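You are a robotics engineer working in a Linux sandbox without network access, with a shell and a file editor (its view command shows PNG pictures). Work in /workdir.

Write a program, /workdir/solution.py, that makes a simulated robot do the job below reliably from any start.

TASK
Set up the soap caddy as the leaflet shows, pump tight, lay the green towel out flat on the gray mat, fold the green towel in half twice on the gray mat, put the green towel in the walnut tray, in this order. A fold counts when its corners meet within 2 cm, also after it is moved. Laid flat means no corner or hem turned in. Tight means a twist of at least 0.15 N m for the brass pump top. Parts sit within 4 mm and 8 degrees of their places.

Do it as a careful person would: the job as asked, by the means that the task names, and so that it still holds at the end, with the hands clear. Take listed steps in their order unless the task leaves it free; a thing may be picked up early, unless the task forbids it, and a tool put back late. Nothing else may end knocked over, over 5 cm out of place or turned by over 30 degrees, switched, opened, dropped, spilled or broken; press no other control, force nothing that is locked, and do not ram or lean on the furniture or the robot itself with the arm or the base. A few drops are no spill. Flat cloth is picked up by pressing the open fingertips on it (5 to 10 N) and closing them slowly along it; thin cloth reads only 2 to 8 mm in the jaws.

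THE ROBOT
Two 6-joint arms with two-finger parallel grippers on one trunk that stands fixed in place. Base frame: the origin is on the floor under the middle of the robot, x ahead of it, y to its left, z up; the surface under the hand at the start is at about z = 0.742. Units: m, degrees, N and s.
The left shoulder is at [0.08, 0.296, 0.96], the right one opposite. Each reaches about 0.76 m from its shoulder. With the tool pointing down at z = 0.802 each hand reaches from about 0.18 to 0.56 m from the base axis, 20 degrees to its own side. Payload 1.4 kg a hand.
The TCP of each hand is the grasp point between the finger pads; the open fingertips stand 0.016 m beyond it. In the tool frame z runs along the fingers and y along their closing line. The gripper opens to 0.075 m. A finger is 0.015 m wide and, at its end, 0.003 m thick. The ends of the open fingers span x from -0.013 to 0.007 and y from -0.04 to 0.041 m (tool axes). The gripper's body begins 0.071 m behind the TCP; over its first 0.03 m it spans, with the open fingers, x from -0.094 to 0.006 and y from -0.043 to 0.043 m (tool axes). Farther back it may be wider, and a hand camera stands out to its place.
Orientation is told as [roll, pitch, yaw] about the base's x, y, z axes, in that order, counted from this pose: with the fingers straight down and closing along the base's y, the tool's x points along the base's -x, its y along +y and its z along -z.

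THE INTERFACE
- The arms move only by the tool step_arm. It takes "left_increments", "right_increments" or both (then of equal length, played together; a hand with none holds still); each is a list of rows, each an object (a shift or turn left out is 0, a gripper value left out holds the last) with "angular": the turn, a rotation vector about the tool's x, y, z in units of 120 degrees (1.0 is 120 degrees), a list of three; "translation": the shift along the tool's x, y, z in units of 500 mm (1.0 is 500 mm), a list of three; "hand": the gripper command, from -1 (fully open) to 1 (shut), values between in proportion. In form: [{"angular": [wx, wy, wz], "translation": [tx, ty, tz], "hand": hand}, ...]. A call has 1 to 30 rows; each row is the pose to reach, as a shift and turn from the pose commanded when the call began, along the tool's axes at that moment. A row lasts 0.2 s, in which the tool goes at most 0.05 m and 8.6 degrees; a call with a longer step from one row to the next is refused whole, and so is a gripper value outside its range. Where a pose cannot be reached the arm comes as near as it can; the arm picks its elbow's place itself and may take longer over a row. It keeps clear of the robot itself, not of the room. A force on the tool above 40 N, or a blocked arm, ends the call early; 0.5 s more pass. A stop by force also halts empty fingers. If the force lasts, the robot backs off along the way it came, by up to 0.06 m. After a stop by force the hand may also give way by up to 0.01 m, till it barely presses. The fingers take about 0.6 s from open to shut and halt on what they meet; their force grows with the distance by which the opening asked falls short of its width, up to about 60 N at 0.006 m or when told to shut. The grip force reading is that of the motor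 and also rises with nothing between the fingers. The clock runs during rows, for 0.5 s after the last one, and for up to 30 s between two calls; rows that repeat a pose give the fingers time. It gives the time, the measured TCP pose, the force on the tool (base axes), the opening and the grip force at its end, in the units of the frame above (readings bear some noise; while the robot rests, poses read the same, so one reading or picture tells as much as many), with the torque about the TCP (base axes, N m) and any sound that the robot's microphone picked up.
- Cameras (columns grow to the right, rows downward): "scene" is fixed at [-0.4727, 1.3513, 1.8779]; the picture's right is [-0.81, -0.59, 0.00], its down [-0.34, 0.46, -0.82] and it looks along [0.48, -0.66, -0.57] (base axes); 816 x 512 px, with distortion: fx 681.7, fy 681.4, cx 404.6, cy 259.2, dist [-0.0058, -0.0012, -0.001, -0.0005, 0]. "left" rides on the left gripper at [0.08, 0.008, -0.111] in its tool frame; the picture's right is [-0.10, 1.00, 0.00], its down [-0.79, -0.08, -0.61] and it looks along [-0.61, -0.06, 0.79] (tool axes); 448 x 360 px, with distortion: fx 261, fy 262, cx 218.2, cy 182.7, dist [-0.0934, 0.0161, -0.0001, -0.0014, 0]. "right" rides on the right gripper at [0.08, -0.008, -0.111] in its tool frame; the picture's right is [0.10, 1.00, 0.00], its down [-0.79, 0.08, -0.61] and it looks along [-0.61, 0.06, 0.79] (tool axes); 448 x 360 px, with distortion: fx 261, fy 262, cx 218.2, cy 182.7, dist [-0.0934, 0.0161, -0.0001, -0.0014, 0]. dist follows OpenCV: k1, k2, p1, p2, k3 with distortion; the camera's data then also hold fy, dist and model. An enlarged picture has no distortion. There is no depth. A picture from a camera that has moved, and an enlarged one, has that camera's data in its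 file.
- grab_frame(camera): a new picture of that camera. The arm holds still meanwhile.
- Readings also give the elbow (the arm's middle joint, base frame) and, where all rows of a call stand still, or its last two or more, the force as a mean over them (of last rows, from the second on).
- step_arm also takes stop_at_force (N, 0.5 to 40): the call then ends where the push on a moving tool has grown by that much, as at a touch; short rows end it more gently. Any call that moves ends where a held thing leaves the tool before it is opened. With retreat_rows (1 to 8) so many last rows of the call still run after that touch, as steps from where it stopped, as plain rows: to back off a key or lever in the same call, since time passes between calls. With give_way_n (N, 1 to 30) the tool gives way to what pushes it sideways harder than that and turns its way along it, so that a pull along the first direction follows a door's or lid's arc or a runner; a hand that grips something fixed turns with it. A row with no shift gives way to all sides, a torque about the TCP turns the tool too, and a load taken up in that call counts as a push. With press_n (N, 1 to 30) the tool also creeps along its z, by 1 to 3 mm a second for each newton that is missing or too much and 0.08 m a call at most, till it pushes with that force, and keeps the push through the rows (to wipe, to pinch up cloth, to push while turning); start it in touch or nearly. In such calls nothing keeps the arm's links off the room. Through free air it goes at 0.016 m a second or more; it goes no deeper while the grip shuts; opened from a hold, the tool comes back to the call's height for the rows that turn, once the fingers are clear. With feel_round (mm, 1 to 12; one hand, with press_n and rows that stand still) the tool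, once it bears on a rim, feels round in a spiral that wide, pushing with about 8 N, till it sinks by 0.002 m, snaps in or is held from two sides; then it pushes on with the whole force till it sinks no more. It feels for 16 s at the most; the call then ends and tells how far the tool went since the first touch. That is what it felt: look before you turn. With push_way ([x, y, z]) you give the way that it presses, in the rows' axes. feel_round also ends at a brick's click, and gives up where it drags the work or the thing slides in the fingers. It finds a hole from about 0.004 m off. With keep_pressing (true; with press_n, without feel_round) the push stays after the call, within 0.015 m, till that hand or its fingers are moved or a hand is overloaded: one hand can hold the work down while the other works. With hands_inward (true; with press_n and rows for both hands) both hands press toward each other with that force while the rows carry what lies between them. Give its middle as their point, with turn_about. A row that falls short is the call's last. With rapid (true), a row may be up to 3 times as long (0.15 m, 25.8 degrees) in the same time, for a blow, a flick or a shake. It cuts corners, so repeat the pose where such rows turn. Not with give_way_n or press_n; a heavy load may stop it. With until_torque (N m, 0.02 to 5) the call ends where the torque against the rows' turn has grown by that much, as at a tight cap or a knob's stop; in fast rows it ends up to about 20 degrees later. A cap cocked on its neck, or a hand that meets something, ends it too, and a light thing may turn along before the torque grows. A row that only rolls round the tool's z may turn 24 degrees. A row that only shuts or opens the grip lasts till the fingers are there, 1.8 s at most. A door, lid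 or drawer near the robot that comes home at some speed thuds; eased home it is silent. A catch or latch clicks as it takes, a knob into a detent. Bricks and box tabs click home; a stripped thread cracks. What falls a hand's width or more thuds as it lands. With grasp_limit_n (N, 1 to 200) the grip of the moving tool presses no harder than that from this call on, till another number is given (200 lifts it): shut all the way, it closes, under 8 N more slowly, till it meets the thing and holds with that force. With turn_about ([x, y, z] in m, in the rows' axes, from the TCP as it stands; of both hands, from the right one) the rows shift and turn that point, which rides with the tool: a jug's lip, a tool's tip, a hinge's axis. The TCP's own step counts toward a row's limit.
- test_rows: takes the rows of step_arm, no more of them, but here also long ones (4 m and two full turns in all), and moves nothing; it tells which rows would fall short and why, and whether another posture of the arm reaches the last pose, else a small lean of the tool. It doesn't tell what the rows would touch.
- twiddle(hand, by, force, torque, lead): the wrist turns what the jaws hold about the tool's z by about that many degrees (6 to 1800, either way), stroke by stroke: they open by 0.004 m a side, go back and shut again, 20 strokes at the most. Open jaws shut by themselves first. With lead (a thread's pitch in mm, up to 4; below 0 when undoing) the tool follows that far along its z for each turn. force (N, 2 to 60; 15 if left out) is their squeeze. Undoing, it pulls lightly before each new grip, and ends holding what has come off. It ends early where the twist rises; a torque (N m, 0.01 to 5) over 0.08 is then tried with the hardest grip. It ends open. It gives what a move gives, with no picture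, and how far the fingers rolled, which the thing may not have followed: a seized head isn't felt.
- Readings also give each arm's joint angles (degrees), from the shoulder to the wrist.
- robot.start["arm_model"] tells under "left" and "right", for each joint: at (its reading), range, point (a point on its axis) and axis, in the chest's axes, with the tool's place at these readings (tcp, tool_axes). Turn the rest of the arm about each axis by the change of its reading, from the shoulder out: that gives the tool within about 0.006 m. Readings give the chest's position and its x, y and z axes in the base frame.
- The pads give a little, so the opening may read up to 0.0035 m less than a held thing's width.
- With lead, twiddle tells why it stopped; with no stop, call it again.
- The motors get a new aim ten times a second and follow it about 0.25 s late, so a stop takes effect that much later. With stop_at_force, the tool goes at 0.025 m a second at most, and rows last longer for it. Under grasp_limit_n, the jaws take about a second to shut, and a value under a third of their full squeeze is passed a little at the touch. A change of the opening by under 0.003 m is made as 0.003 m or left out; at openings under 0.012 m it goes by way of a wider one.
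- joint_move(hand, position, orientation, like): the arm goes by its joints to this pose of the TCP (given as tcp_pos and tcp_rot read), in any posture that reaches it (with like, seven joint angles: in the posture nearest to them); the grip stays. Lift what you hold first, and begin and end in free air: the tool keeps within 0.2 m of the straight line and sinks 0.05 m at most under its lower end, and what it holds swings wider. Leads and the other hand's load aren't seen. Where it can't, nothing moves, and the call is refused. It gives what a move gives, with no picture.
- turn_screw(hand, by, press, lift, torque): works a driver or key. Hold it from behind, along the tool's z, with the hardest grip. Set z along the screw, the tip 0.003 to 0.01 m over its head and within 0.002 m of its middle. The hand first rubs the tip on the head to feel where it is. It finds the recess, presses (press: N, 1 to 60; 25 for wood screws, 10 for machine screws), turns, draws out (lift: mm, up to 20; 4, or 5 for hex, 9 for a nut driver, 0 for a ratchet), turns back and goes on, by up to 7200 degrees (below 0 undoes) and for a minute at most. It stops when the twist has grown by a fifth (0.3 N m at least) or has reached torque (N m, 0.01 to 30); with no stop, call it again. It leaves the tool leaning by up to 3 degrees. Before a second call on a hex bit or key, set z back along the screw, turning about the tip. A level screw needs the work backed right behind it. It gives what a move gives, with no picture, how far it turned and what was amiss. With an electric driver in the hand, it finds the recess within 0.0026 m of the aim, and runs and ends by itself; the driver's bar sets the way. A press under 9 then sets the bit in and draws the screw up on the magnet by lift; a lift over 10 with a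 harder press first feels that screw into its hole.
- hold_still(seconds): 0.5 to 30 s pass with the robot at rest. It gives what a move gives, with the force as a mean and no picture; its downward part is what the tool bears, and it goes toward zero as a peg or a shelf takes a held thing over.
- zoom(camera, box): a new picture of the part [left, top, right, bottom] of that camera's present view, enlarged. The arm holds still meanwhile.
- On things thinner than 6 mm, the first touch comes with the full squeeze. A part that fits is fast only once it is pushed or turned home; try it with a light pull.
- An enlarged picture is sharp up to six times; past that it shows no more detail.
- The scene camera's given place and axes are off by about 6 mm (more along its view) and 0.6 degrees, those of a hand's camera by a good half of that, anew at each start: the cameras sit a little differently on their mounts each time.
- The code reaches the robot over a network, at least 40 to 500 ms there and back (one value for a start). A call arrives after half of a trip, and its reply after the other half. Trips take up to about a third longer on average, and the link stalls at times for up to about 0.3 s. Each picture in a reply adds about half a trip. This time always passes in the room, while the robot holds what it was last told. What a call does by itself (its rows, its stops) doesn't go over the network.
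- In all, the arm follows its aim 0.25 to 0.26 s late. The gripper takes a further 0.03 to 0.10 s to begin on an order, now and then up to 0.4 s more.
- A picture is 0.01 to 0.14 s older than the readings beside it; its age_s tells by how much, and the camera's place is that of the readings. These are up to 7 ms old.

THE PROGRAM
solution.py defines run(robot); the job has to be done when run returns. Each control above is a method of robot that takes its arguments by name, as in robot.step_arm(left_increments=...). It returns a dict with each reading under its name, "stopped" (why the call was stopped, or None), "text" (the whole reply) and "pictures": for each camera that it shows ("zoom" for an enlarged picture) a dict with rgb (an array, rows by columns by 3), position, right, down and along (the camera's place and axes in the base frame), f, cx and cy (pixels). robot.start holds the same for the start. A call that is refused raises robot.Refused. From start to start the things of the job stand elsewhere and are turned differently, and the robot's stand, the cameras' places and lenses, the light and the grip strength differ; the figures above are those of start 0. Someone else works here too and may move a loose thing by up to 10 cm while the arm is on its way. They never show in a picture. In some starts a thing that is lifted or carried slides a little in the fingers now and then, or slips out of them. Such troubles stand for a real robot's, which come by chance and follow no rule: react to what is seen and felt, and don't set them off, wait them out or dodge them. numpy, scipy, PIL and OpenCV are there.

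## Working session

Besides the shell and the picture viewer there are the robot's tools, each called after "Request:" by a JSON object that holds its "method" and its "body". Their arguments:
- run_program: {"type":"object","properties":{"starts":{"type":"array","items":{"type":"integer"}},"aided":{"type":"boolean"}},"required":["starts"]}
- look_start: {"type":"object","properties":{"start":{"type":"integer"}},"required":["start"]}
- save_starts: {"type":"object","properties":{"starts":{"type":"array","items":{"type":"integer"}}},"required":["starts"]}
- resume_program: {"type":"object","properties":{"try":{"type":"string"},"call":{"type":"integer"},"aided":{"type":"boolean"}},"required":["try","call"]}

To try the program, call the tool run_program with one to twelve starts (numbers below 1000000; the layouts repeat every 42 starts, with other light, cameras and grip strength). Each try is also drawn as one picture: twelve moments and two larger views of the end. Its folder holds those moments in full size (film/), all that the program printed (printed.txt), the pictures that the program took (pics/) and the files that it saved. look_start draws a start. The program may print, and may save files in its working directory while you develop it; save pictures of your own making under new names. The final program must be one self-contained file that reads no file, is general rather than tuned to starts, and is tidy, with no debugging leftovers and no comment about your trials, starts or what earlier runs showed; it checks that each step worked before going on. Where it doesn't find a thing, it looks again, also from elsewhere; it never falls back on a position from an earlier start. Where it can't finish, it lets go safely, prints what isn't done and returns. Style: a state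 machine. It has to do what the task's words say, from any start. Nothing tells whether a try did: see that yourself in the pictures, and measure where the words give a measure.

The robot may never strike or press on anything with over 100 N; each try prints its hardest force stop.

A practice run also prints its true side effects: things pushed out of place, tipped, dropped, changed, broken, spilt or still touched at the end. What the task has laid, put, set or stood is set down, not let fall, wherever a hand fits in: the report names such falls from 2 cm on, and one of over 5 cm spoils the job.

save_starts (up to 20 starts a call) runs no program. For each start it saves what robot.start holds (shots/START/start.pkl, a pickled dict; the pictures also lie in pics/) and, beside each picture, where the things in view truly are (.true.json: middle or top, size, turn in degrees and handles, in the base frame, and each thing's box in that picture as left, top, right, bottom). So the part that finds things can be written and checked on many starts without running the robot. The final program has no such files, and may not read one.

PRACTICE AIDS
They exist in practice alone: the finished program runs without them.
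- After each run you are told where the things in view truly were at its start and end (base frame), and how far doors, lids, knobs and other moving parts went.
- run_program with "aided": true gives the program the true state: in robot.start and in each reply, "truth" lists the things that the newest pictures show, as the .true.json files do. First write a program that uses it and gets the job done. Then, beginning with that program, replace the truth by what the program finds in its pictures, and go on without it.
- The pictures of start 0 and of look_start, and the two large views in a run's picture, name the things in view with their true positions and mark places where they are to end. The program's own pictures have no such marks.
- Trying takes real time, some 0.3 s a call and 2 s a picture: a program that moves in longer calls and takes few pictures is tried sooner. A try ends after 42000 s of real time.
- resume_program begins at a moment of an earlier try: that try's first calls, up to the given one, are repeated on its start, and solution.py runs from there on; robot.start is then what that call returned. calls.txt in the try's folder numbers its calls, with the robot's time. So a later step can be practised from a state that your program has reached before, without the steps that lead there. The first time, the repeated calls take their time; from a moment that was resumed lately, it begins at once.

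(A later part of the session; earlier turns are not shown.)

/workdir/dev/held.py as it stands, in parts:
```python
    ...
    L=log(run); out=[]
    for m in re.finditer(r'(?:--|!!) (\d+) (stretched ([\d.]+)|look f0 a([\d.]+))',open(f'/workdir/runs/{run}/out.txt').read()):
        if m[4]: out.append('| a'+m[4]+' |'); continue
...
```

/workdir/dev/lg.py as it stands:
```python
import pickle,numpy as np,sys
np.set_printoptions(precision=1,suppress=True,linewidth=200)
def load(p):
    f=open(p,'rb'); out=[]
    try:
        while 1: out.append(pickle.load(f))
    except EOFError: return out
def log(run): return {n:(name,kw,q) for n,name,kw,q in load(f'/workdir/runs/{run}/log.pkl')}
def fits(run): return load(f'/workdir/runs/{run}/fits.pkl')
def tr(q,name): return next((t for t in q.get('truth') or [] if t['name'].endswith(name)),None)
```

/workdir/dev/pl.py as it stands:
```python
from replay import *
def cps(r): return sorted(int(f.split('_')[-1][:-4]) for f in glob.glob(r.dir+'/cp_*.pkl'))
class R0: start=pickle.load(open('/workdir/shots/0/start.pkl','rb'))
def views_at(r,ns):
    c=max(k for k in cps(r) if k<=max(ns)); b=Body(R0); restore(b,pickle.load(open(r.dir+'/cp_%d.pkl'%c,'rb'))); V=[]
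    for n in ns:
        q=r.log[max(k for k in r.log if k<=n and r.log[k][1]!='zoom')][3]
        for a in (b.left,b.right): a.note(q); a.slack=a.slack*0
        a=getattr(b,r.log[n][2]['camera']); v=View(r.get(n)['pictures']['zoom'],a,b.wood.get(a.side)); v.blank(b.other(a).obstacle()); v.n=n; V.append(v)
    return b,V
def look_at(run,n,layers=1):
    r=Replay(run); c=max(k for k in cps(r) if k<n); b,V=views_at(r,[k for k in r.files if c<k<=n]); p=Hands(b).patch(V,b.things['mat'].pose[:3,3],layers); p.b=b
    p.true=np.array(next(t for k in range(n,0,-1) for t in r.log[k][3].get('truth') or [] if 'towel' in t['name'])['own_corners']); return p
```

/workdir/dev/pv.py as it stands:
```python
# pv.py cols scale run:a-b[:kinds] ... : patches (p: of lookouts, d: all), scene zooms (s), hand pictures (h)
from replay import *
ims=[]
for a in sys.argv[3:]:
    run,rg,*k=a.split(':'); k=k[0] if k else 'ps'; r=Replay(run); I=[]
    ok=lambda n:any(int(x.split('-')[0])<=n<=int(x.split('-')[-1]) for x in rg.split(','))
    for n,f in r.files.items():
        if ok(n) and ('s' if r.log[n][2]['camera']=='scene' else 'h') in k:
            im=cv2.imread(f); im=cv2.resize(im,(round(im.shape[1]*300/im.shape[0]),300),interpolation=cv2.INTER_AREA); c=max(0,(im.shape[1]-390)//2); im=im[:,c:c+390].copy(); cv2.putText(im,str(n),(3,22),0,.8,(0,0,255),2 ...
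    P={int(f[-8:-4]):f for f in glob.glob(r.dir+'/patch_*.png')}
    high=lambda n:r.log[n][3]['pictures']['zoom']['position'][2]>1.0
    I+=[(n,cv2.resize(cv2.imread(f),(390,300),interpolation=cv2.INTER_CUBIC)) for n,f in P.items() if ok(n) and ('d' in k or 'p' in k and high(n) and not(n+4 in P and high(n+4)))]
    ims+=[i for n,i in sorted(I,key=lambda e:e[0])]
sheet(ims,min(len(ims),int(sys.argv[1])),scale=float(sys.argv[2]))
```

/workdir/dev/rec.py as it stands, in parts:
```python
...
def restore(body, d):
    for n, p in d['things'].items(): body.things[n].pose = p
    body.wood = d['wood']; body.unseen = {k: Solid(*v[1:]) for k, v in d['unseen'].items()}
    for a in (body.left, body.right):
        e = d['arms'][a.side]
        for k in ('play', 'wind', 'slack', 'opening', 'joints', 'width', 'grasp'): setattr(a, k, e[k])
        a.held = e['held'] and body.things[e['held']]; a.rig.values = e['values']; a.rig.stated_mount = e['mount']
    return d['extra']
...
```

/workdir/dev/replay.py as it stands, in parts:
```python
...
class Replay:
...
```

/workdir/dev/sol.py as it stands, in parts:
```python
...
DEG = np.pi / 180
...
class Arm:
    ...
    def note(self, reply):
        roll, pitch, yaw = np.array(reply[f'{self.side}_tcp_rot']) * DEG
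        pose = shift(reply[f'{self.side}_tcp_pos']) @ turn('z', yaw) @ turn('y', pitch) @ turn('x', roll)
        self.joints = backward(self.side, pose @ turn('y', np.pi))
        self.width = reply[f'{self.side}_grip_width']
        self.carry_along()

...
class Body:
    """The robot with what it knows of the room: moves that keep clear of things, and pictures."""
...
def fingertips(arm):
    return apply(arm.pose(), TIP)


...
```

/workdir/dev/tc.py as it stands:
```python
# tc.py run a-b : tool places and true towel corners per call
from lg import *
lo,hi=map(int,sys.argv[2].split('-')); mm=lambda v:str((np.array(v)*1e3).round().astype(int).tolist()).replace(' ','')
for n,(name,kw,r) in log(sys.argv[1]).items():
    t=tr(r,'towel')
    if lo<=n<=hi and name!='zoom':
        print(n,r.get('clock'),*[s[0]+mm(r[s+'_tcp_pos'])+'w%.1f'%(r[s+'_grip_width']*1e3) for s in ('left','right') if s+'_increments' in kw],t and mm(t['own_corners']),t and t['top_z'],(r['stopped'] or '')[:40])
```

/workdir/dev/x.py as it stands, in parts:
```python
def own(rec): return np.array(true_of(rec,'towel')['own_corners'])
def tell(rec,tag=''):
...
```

View /workdir/dev/a.png

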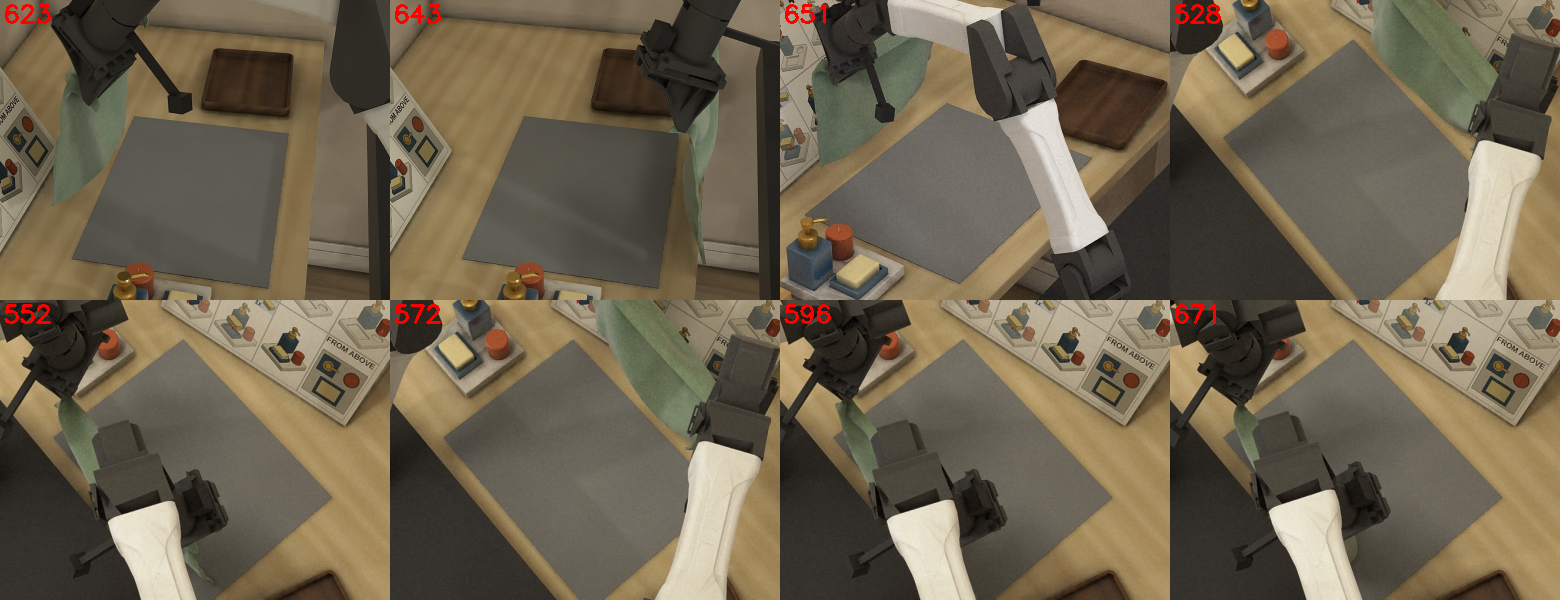

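```bash
cd /workdir/dev; export OMP_NUM_THREADS=1; python pv.py 4 1 052_start3:544-546,588-590,653-662,681-687:h; python tc.py 052_start3 657-675 | cut -c1-170; sed -n '/fold the towel call 655/,/look at/p' ../runs/052_start6/out.txt | cut -c1-300;  sed -n '/fold the towel call 612/,/look at/p;/fold the towel call 646/,/look at/p' ../runs/052_start37/out.txt | cut -c1-300; sed -n '/fold the towel call 455/,/look at/p;/fold the towel call 547/,/look at/p' ../runs/052_start19/out.txt | cut -c1-300
```

```text
658 1295.1 l[373,113,819]w50.6 [[205,279,754],[381,-7,749],[250,-77,771],[395,112,745]] 0.786 
660 1298.3 r[261,-85,817]w50.2 [[205,279,754],[381,-7,749],[250,-77,771],[395,112,745]] 0.786 
662 1300.9 l[374,106,770]w50.6 r[258,-88,774]w50.2 [[205,279,754],[381,-7,749],[250,-77,771],[395,112,745]] 0.786 
663 1302.1 l[375,106,761]w50.6 r[257,-89,758]w50.2 [[205,279,754],[381,-7,749],[250,-77,771],[396,111,745]] 0.786 
664 1305.4 l[376,103,762]w22.7 r[256,-88,758]w25.3 [[225,281,756],[382,-8,749],[247,-77,773],[398,104,751]] 0.785 stopped in row 8 (right hand): the held 
665 1311.9 l[376,103,762]w5.4 r[255,-88,758]w4.2 [[232,280,749],[382,-8,749],[252,-73,778],[398,106,756]] 0.786 
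666 1313.5 l[376,102,841]w5.1 r[258,-86,841]w4.2 [[254,260,750],[390,-21,749],[255,-70,857],[397,106,835]] 0.866 
667 1316.5 l[368,214,1006]w5.1 r[363,1,1006]w3.8 [[412,228,768],[403,66,784],[342,14,1004],[387,220,1004]] 1.019 
668 1317.6 l[368,230,1009]w5.1 r[366,-13,1008]w3.8 [[399,246,767],[413,33,784],[345,1,1006],[387,236,1007]] 1.021 
669 1318.7 l[368,237,1006]w5.1 r[366,-17,1010]w3.8 [[403,241,764],[418,43,789],[347,-1,1007],[387,242,1004]] 1.021 
670 1321.1 l[230,227,1006]w5.1 r[221,-13,1011]w3.8 [[266,229,763],[265,43,785],[202,1,1007],[248,234,1004]] 1.02 
672 1326.0 l[480,227,763]w5.1 r[477,-12,766]w3.8 [[257,265,745],[284,49,746],[463,3,777],[497,239,762]] 0.783 
673 1327.7 l[483,226,762]w44.8 r[480,-8,769]w45.4 [[255,264,745],[284,49,746],[483,6,773],[503,238,745]] 0.782 
674 1329.5 l[481,227,812]w45.1 [[255,264,745],[284,49,746],[483,6,773],[505,243,745]] 0.782 
675 1331.4 r[478,-10,815]w45.4 [[255,264,745],[284,49,746],[486,4,770],[505,243,745]] 0.782 
== fold the towel call 655 t=998 cpu=113
poise left [335.6 117.3 742. ] 0.3 [ 0. -0.]
 drift left [ 1.  -5.5  0. ]
poise right [ 326.8 -197.1  742. ] 0.4 [ 0. -0.]
 drift right [0.7 0.  0. ]
 pinched left 0.004 [9.7 0.9 3.2]
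 pinched right 0.0053 [ 8.5 -1.6  3.9]
-- 662 pinched [[114,-175,7],[126,170,4],[-98,179,3],[-116,-171,3]] 0.92
 course left [0. 0.] course right [0. 0.] far [13.3  8.   0. ]
 far [ 9.  -8.5  0. ]
-- 665 apex [[47,-180,7],[64,176,4],[-53,175,74],[-71,-169,77]] 0.60
 course left [0. 0.] course right [0. 0.] course left [0. 0.] course right [0. 0.]-- 668 over [[47,-180,7],[64,175,5],[25,177,20],[6,-168,19]] 0.52
== look at the towel call 671 t=1041 cpu=114
== fold the towel call 612 t=901 cpu=105
poise left [241.9 107.8 742. ] 0.2 [ 0. -0.]
 drift left [-1.3 -4.   0. ]
poise right [ 256.2 -205.5  742. ] 0.8 [-10.   5.]
 drift right [2.  2.7 0. ]
 pinched left 0.0037 [10.3  0.4  3.8]
 pinched right 0.0037 [ 5.8 -2.4  0.1]
-- 619 pinched [[114,177,5],[126,-171,4],[-102,-178,2],[-115,175,3]] 0.93
 course left [0. 0.] course right [  0. -10.]Setback in "fold the towel": the hands would meet
== set down call 619 t=926 cpu=105
== let go call 625 t=940 cpu=105
== look at the towel call 625 t=940 cpu=105
== fold the towel call 646 t=988 cpu=108
poise left [228.7  92.4 742. ] 0.1 [ 0. -0.]
 drift left [-1.3 -4.   0. ]
poise right [ 257.3 -217.1  742. ] 1.3 [-20.  10.]
 drift right [0.  4.7 0. ]
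 pinched left 0.0037 [ 5.8 -0.5  4.4]
 pinched right 0.0041 [ 4.2 -4.6  0.3]
-- 653 pinched [[93,183,4],[126,-170,4],[-111,-189,1],[-132,154,13]] 0.92
 course left [0. 0.] course right [  0. -10.] far [-1.  -3.5  0. ]
 far [6.5 9.  0. ]
-- 656 apex [[89,183,4],[124,-170,4],[3,-173,74],[-22,157,86]] 0.56
 course left [0. 0.] course right [  0. -10.] course left [0. 0.] course right [  0. -10.]-- 659 over [[89,183,4],[124,-170,3],[75,-159,14],[50,178,29]] 0.50
== look at the towel call 662 t=1025 cpu=109
== fold the towel call 455 t=685 cpu=85
poise left [271.6 315.7 742. ] 1.8 [10. 25.]
 drift left [ 0.  -0.7  0. ]
poise right [260.6   7.3 742. ] 0.3 [  0. -15.]
 drift right [-1.3  0.   0. ]
 pinched left 0.0039 [ 1.3 10.3  4.7]
 pinched right 0.0042 [8.7 6.4 3.8]
-- 462 pinched [[-104,192,5],[-103,-156,2],[122,-177,3],[128,176,4]] 0.92
 course left [  0. -20.] course right [ 0. 10.] far [7.3 4.  0. ]
 far [14.  -3.3  0. ]
-- 465 apex [[9,183,74],[3,-159,76],[121,-179,3],[128,176,4]] 0.58
 course left [  0. -10.] course right [ 0. 10.] course left [  0. -10.] course right [ 0. 10.]-- 468 over [[83,167,12],[81,-176,21],[125,-179,3],[128,176,4]] 0.49
== look at the towel call 471 t=715 cpu=86
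== fold the towel call 547 t=899 cpu=105
poise left [261.9 315.3 742. ] 1.8 [15. 25.]
 drift left [-0.5 -1.5  0. ]
poise right [268.8   3.2 742. ] 0.2 [  0. -10.]
 drift right [-0.5 -0.5  0. ]
 pinched left 0.0039 [2.  9.8 4.7]
 pinched right 0.0039 [6.7 4.  3.4]
-- 554 pinched [[-96,-164,2],[-117,187,3],[115,189,4],[129,-166,3]] 0.91
 course left [  0. -20.] course right [ 0. 10.] far [-0.8  7.6  0. ]
 far [10.5 -0.5  0. ]
-- 557 apex [[9,-162,75],[-6,182,71],[115,189,4],[123,-167,3]] 0.57
 course left [  0. -10.] course right [ 0. 20.] course left [  0. -10.] course right [ 0. 20.]-- 560 over [[84,-163,20],[67,176,12],[116,189,4],[123,-166,3]] 0.49
== look at the towel call 563 t=930 cpu=105
```

View /workdir/dev/a.png

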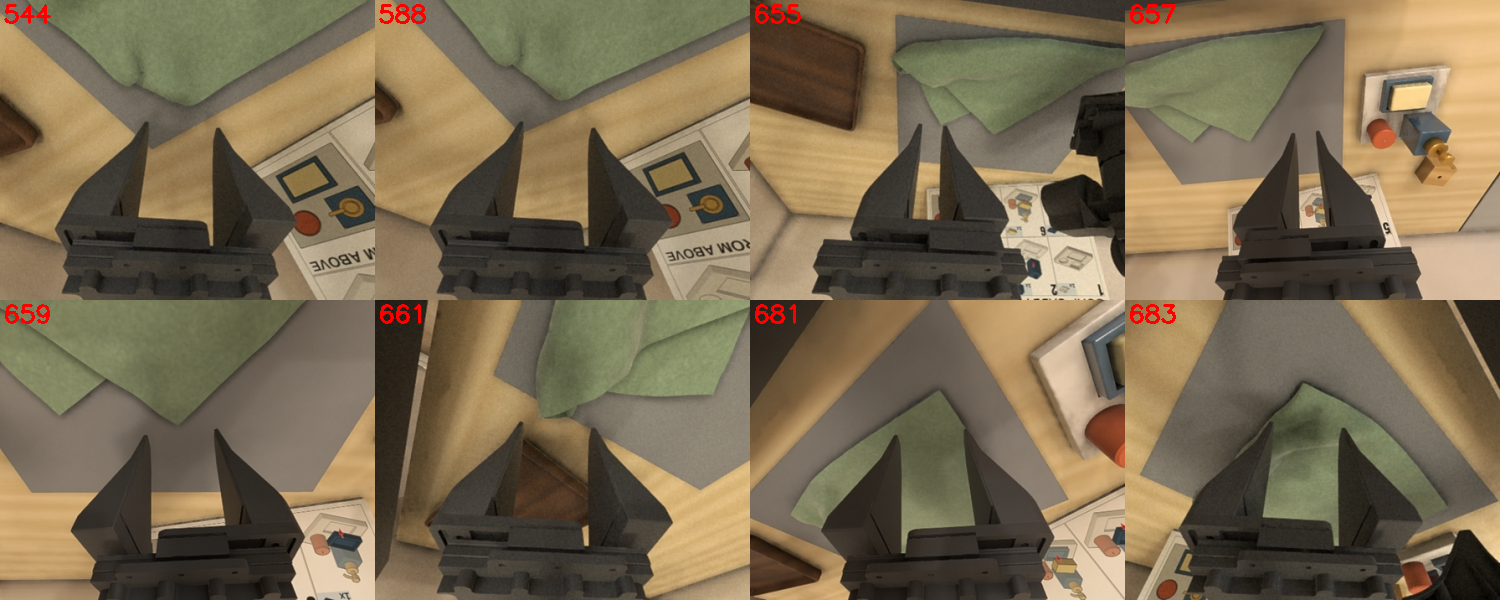

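```bash
cd /workdir/dev; export OMP_NUM_THREADS=1; cat > f1.py <<'E'
# f1.py runs : per first fold and hand: pinch width, corner rel. to tips when over (x,out,z), tips rel. far corner, final error
from lg import *
import re
mm=lambda v:str((np.array(v)*1e3).round().astype(int).tolist()).replace(' ','')
for run in sys.argv[1:]:
    L=log(run); txt=open(f'/workdir/runs/{run}/out.txt').read()
    for m in re.finditer(r'-- (\d+) apex.*\n.*-- (\d+) over(?:.*\n){1,3}?!! (\d+) look f1 a[\d.]+ (\[.*?\])',txt):
        r=L[int(m[2])][2]; c=np.array(tr(r,'towel')['own_corners']); e=np.array(next(tr(L[k][2],'towel') for k in range(int(m[3]),0,-1) if tr(L[k][2],'towel'))['own_corners'])
        top=np.argsort(np.array(tr(L[int(m[1])][2],'towel')['own_corners'])[:,2])[2:]; top=top[np.argsort(-c[top,1])]; s=run[1:].replace('_start','/')+' '+m[3]+m[4].replace('.','')
        for i,side,w in zip(top,('left','right'),(1,-1)):
            s+=' | w%.1f over%s end%s'%(r[side+'_grip_width']*1e3,mm((c[i]-c[3-i])*[1,w,1]),mm((e[i]-e[3-i])*[1,w,1]))
        print(s)
E
python f1.py 050_start0 051_start{5,22} 052_start{15,37,19,30,5,18,1,4,6,7}; python pv.py 4 1 052_start6:672-675:h 052_start5:700-703:h
```

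```text
50/0 235[362 137] | w5.3 over[-44,-4,15] end[2,-4,6] | w4.1 over[-44,-5,17] end[3,-6,11]
51/5 221[360 137] | w4.2 over[-40,-1,17] end[5,-3,9] | w6.1 over[-49,-2,17] end[-1,-1,12]
51/22 293[361 138] | w4.0 over[-38,-3,20] end[0,-2,9] | w4.2 over[-41,-4,17] end[6,-3,7]
52/15 619[361 137] | w4.0 over[-41,0,24] end[-1,-1,6] | w4.0 over[-42,-11,13] end[5,-8,11]
52/37 670[369 137] | w3.7 over[-39,-5,25] end[-7,9,6] | w3.7 over[-49,-11,11] end[23,-21,7]
52/19 479[372 141] | w3.9 over[-45,-9,8] end[20,-18,2] | w4.2 over[-44,-3,18] end[-6,-1,15]
52/19 571[364 139] | w3.9 over[-49,-13,8] end[15,-8,10] | w3.9 over[-39,-3,17] end[-2,-2,14]
52/30 716[355 139] | w5.0 over[-49,-9,18] end[8,-4,12] | w4.0 over[-38,-1,14] end[2,-3,14]
52/5 703[362 137] | w4.6 over[-39,-1,16] end[-1,2,8] | w3.8 over[-40,-10,16] end[3,-10,16]
52/18 726[365 138] | w4.1 over[-44,-1,20] end[-5,4,6] | w5.2 over[-39,-8,21] end[7,-11,11]
52/1 570[368 139] | w5.7 over[-41,-7,17] end[5,-7,5] | w4.2 over[-45,-1,10] end[0,-1,12]
52/4 561[366 136] | w4.0 over[-51,-12,23] end[3,-8,5] | w4.0 over[-45,1,10] end[-3,4,10]
52/6 675[362 131] | w3.7 over[-39,2,15] end[-47,3,26] | w5.3 over[-41,-12,12] end[-43,-7,9]
52/7 567[366 137] | w5.6 over[-41,-7,16] end[1,-7,15] | w5.3 over[-45,0,16] end[-1,1,11]
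```

View /workdir/dev/a.png

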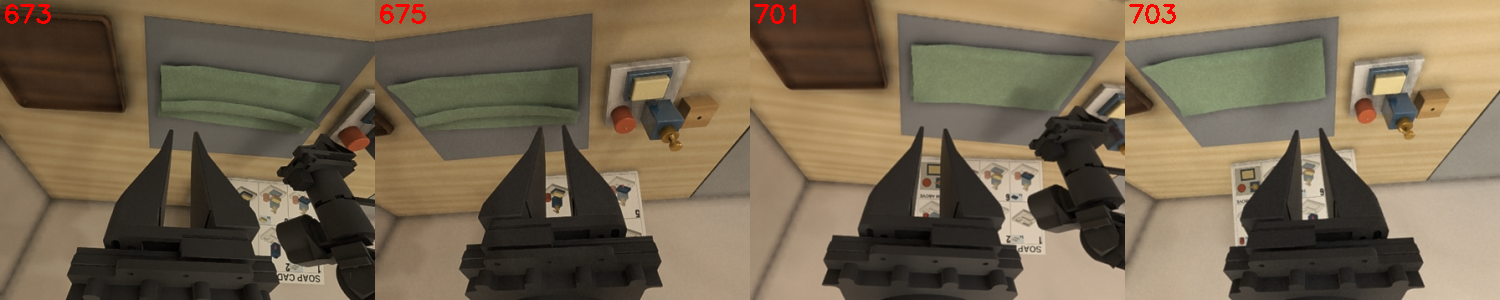

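```bash
cd /workdir/dev; export OMP_NUM_THREADS=1; cat > f1b.py <<'E'
from pl import *
import re
mm=lambda v:str((np.array(v)*1e3).round().astype(int).tolist()).replace(' ','')
T=lambda q:np.array(next(t for t in q['truth'] if 'towel' in t['name'])['own_corners'])
rows=[]
for run in sys.argv[1:]:
    r=Replay(run); txt=open(r.dir+'/out.txt').read(); b=Body(R0); restore(b,pickle.load(open(r.dir+'/cp_%d.pkl'%cps(r)[-1],'rb')))
    for m in re.finditer(r'-- (\d+) pinched.*\n.*\n.*\n-- (\d+) apex.*\n.*-- (\d+) over',txt):
        n,a,o=map(int,m.groups()); Q=lambda k:r.log[k][3]; top=np.argsort(T(Q(n+1))[:,2])[2:]; top=top[np.argsort(-T(Q(n))[top,1])]
        e=next(k for k in range(o+3,o+9) if r.log[k+1][1]=='zoom')
        for i,arm in zip(top,(b.left,b.right)):
            s=''
            for k in (n-1,n,n+1,o):
                arm.note(Q(k)); s+=' '+mm((fingertips(arm)-T(Q(k))[i])*[1,-arm.way,1])
                if k==n-1: q=(arm.joints/DEG).round().astype(int).tolist()
            u=T(Q(e))[i]-fingertips(arm)
            rows.append((u[0],'%s %s unroll %s'%(run[1:].replace('_start','/'),arm.side[0],mm(u[:2]*[1,arm.way]))+s+' '+str(q).replace(' ','')))
for _,s in sorted(rows): print(s)
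E
python f1b.py 050_start0 051_start{5,22} 052_start{15,37,19,30,5,18,1,4,6,7}
```

```text
52/6 r unroll [-14,22] [16,22,2] [10,19,1] [9,17,2] [11,17,1] [29,27,127,26,-1,-57]
52/6 l unroll [-13,20] [15,26,0] [3,21,0] [3,19,2] [5,18,0] [-39,36,111,34,1,51]
52/4 r unroll [25,22] [19,24,-1] [15,20,0] [13,19,2] [17,19,3] [50,41,103,38,-1,-40]
52/7 r unroll [27,20] [20,21,0] [14,19,-2] [14,17,-1] [16,18,-2] [45,34,114,32,0,-48]
52/18 l unroll [31,22] [15,26,0] [6,20,-2] [7,17,-2] [8,17,-3] [-50,39,104,34,1,39]
52/37 l unroll [32,33] [8,26,1] [-1,21,-9] [-1,18,-8] [1,19,-8] [-58,27,126,25,0,31]
52/19 r unroll [33,17] [14,22,1] [2,16,2] [4,15,0] [5,15,0] [56,34,113,22,-7,-33]
52/19 r unroll [33,16] [14,24,1] [1,17,1] [5,14,1] [5,14,3] [56,37,107,29,-5,-35]
51/22 l unroll [34,19] [16,25,-9] [3,21,-5] [4,18,-2] [4,18,-3] [-38,35,113,32,4,54]
51/22 r unroll [34,19] [20,19,1] [13,21,0] [10,18,1] [13,18,0] [30,27,128,24,-2,-59]
52/15 l unroll [36,16] [12,25,0] [3,20,-9] [2,17,-7] [4,17,-7] [-27,37,109,36,1,67]
52/5 l unroll [37,22] [14,25,-1] [1,21,-1] [2,18,0] [2,20,0] [-32,37,110,31,-1,58]
52/7 l unroll [38,21] [14,28,0] [5,25,-1] [5,22,1] [5,21,1] [-27,24,133,22,3,58]
50/0 l unroll [38,21] [12,26,-2] [5,24,0] [7,21,2] [8,21,2] [-45,23,134,23,1,43]
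50/0 r unroll [39,19] [14,23,0] [7,20,-1] [7,19,0] [8,20,0] [43,23,133,25,1,-47]
52/15 r unroll [39,22] [16,23,0] [5,21,-1] [5,18,0] [7,19,0] [32,39,105,37,-2,-54]
52/4 l unroll [41,19] [14,24,-6] [13,19,-2] [13,15,-4] [14,15,-5] [-19,20,138,20,2,70]
51/5 l unroll [41,19] [12,23,-2] [3,22,-1] [3,20,1] [4,20,0] [-31,35,112,31,-2,60]
52/1 r unroll [41,20] [8,24,1] [2,24,1] [3,19,2] [4,19,1] [53,29,123,28,-1,-37]
52/1 l unroll [41,21] [12,23,0] [2,20,-1] [5,19,2] [5,21,1] [-36,21,139,24,-6,56]
52/18 r unroll [41,13] [15,20,-2] [4,17,-1] [4,15,-2] [5,16,-3] [20,21,136,19,0,-70]
51/5 r unroll [42,20] [9,23,-1] [7,19,-2] [5,18,0] [6,18,0] [32,37,109,32,-2,-52]
52/30 r unroll [43,15] [9,21,4] [-4,16,3] [-2,15,1] [-3,16,3] [53,48,87,41,0,-38]
52/5 r unroll [44,15] [11,21,0] [-3,18,-1] [-2,15,0] [-2,15,-1] [30,38,106,34,-2,-55]
52/30 l unroll [47,21] [12,22,-2] [3,19,-2] [8,14,-4] [10,15,-3] [-12,20,139,17,-4,76]
52/19 l unroll [56,18] [12,21,3] [10,17,2] [11,13,8] [10,13,8] [-23,29,139,26,-19,44]
52/19 l unroll [57,8] [11,21,3] [7,20,0] [7,18,6] [8,17,8] [-23,28,140,22,-21,50]
52/37 r unroll [67,7] [7,25,-1] [7,19,-1] [5,16,6] [5,17,5] [38,23,136,24,5,-32]
```

```bash
cd /workdir/dev; wc -l src/*.py
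```

```text
   230 src/10_geometry.py
   246 src/20_things.py
   475 src/30_vision.py
   306 src/40_motion.py
   202 src/50_scout.py
   350 src/60_parts.py
   269 src/70_cloth.py
   241 src/80_towel.py
   164 src/90_job.py
  2483 total
```

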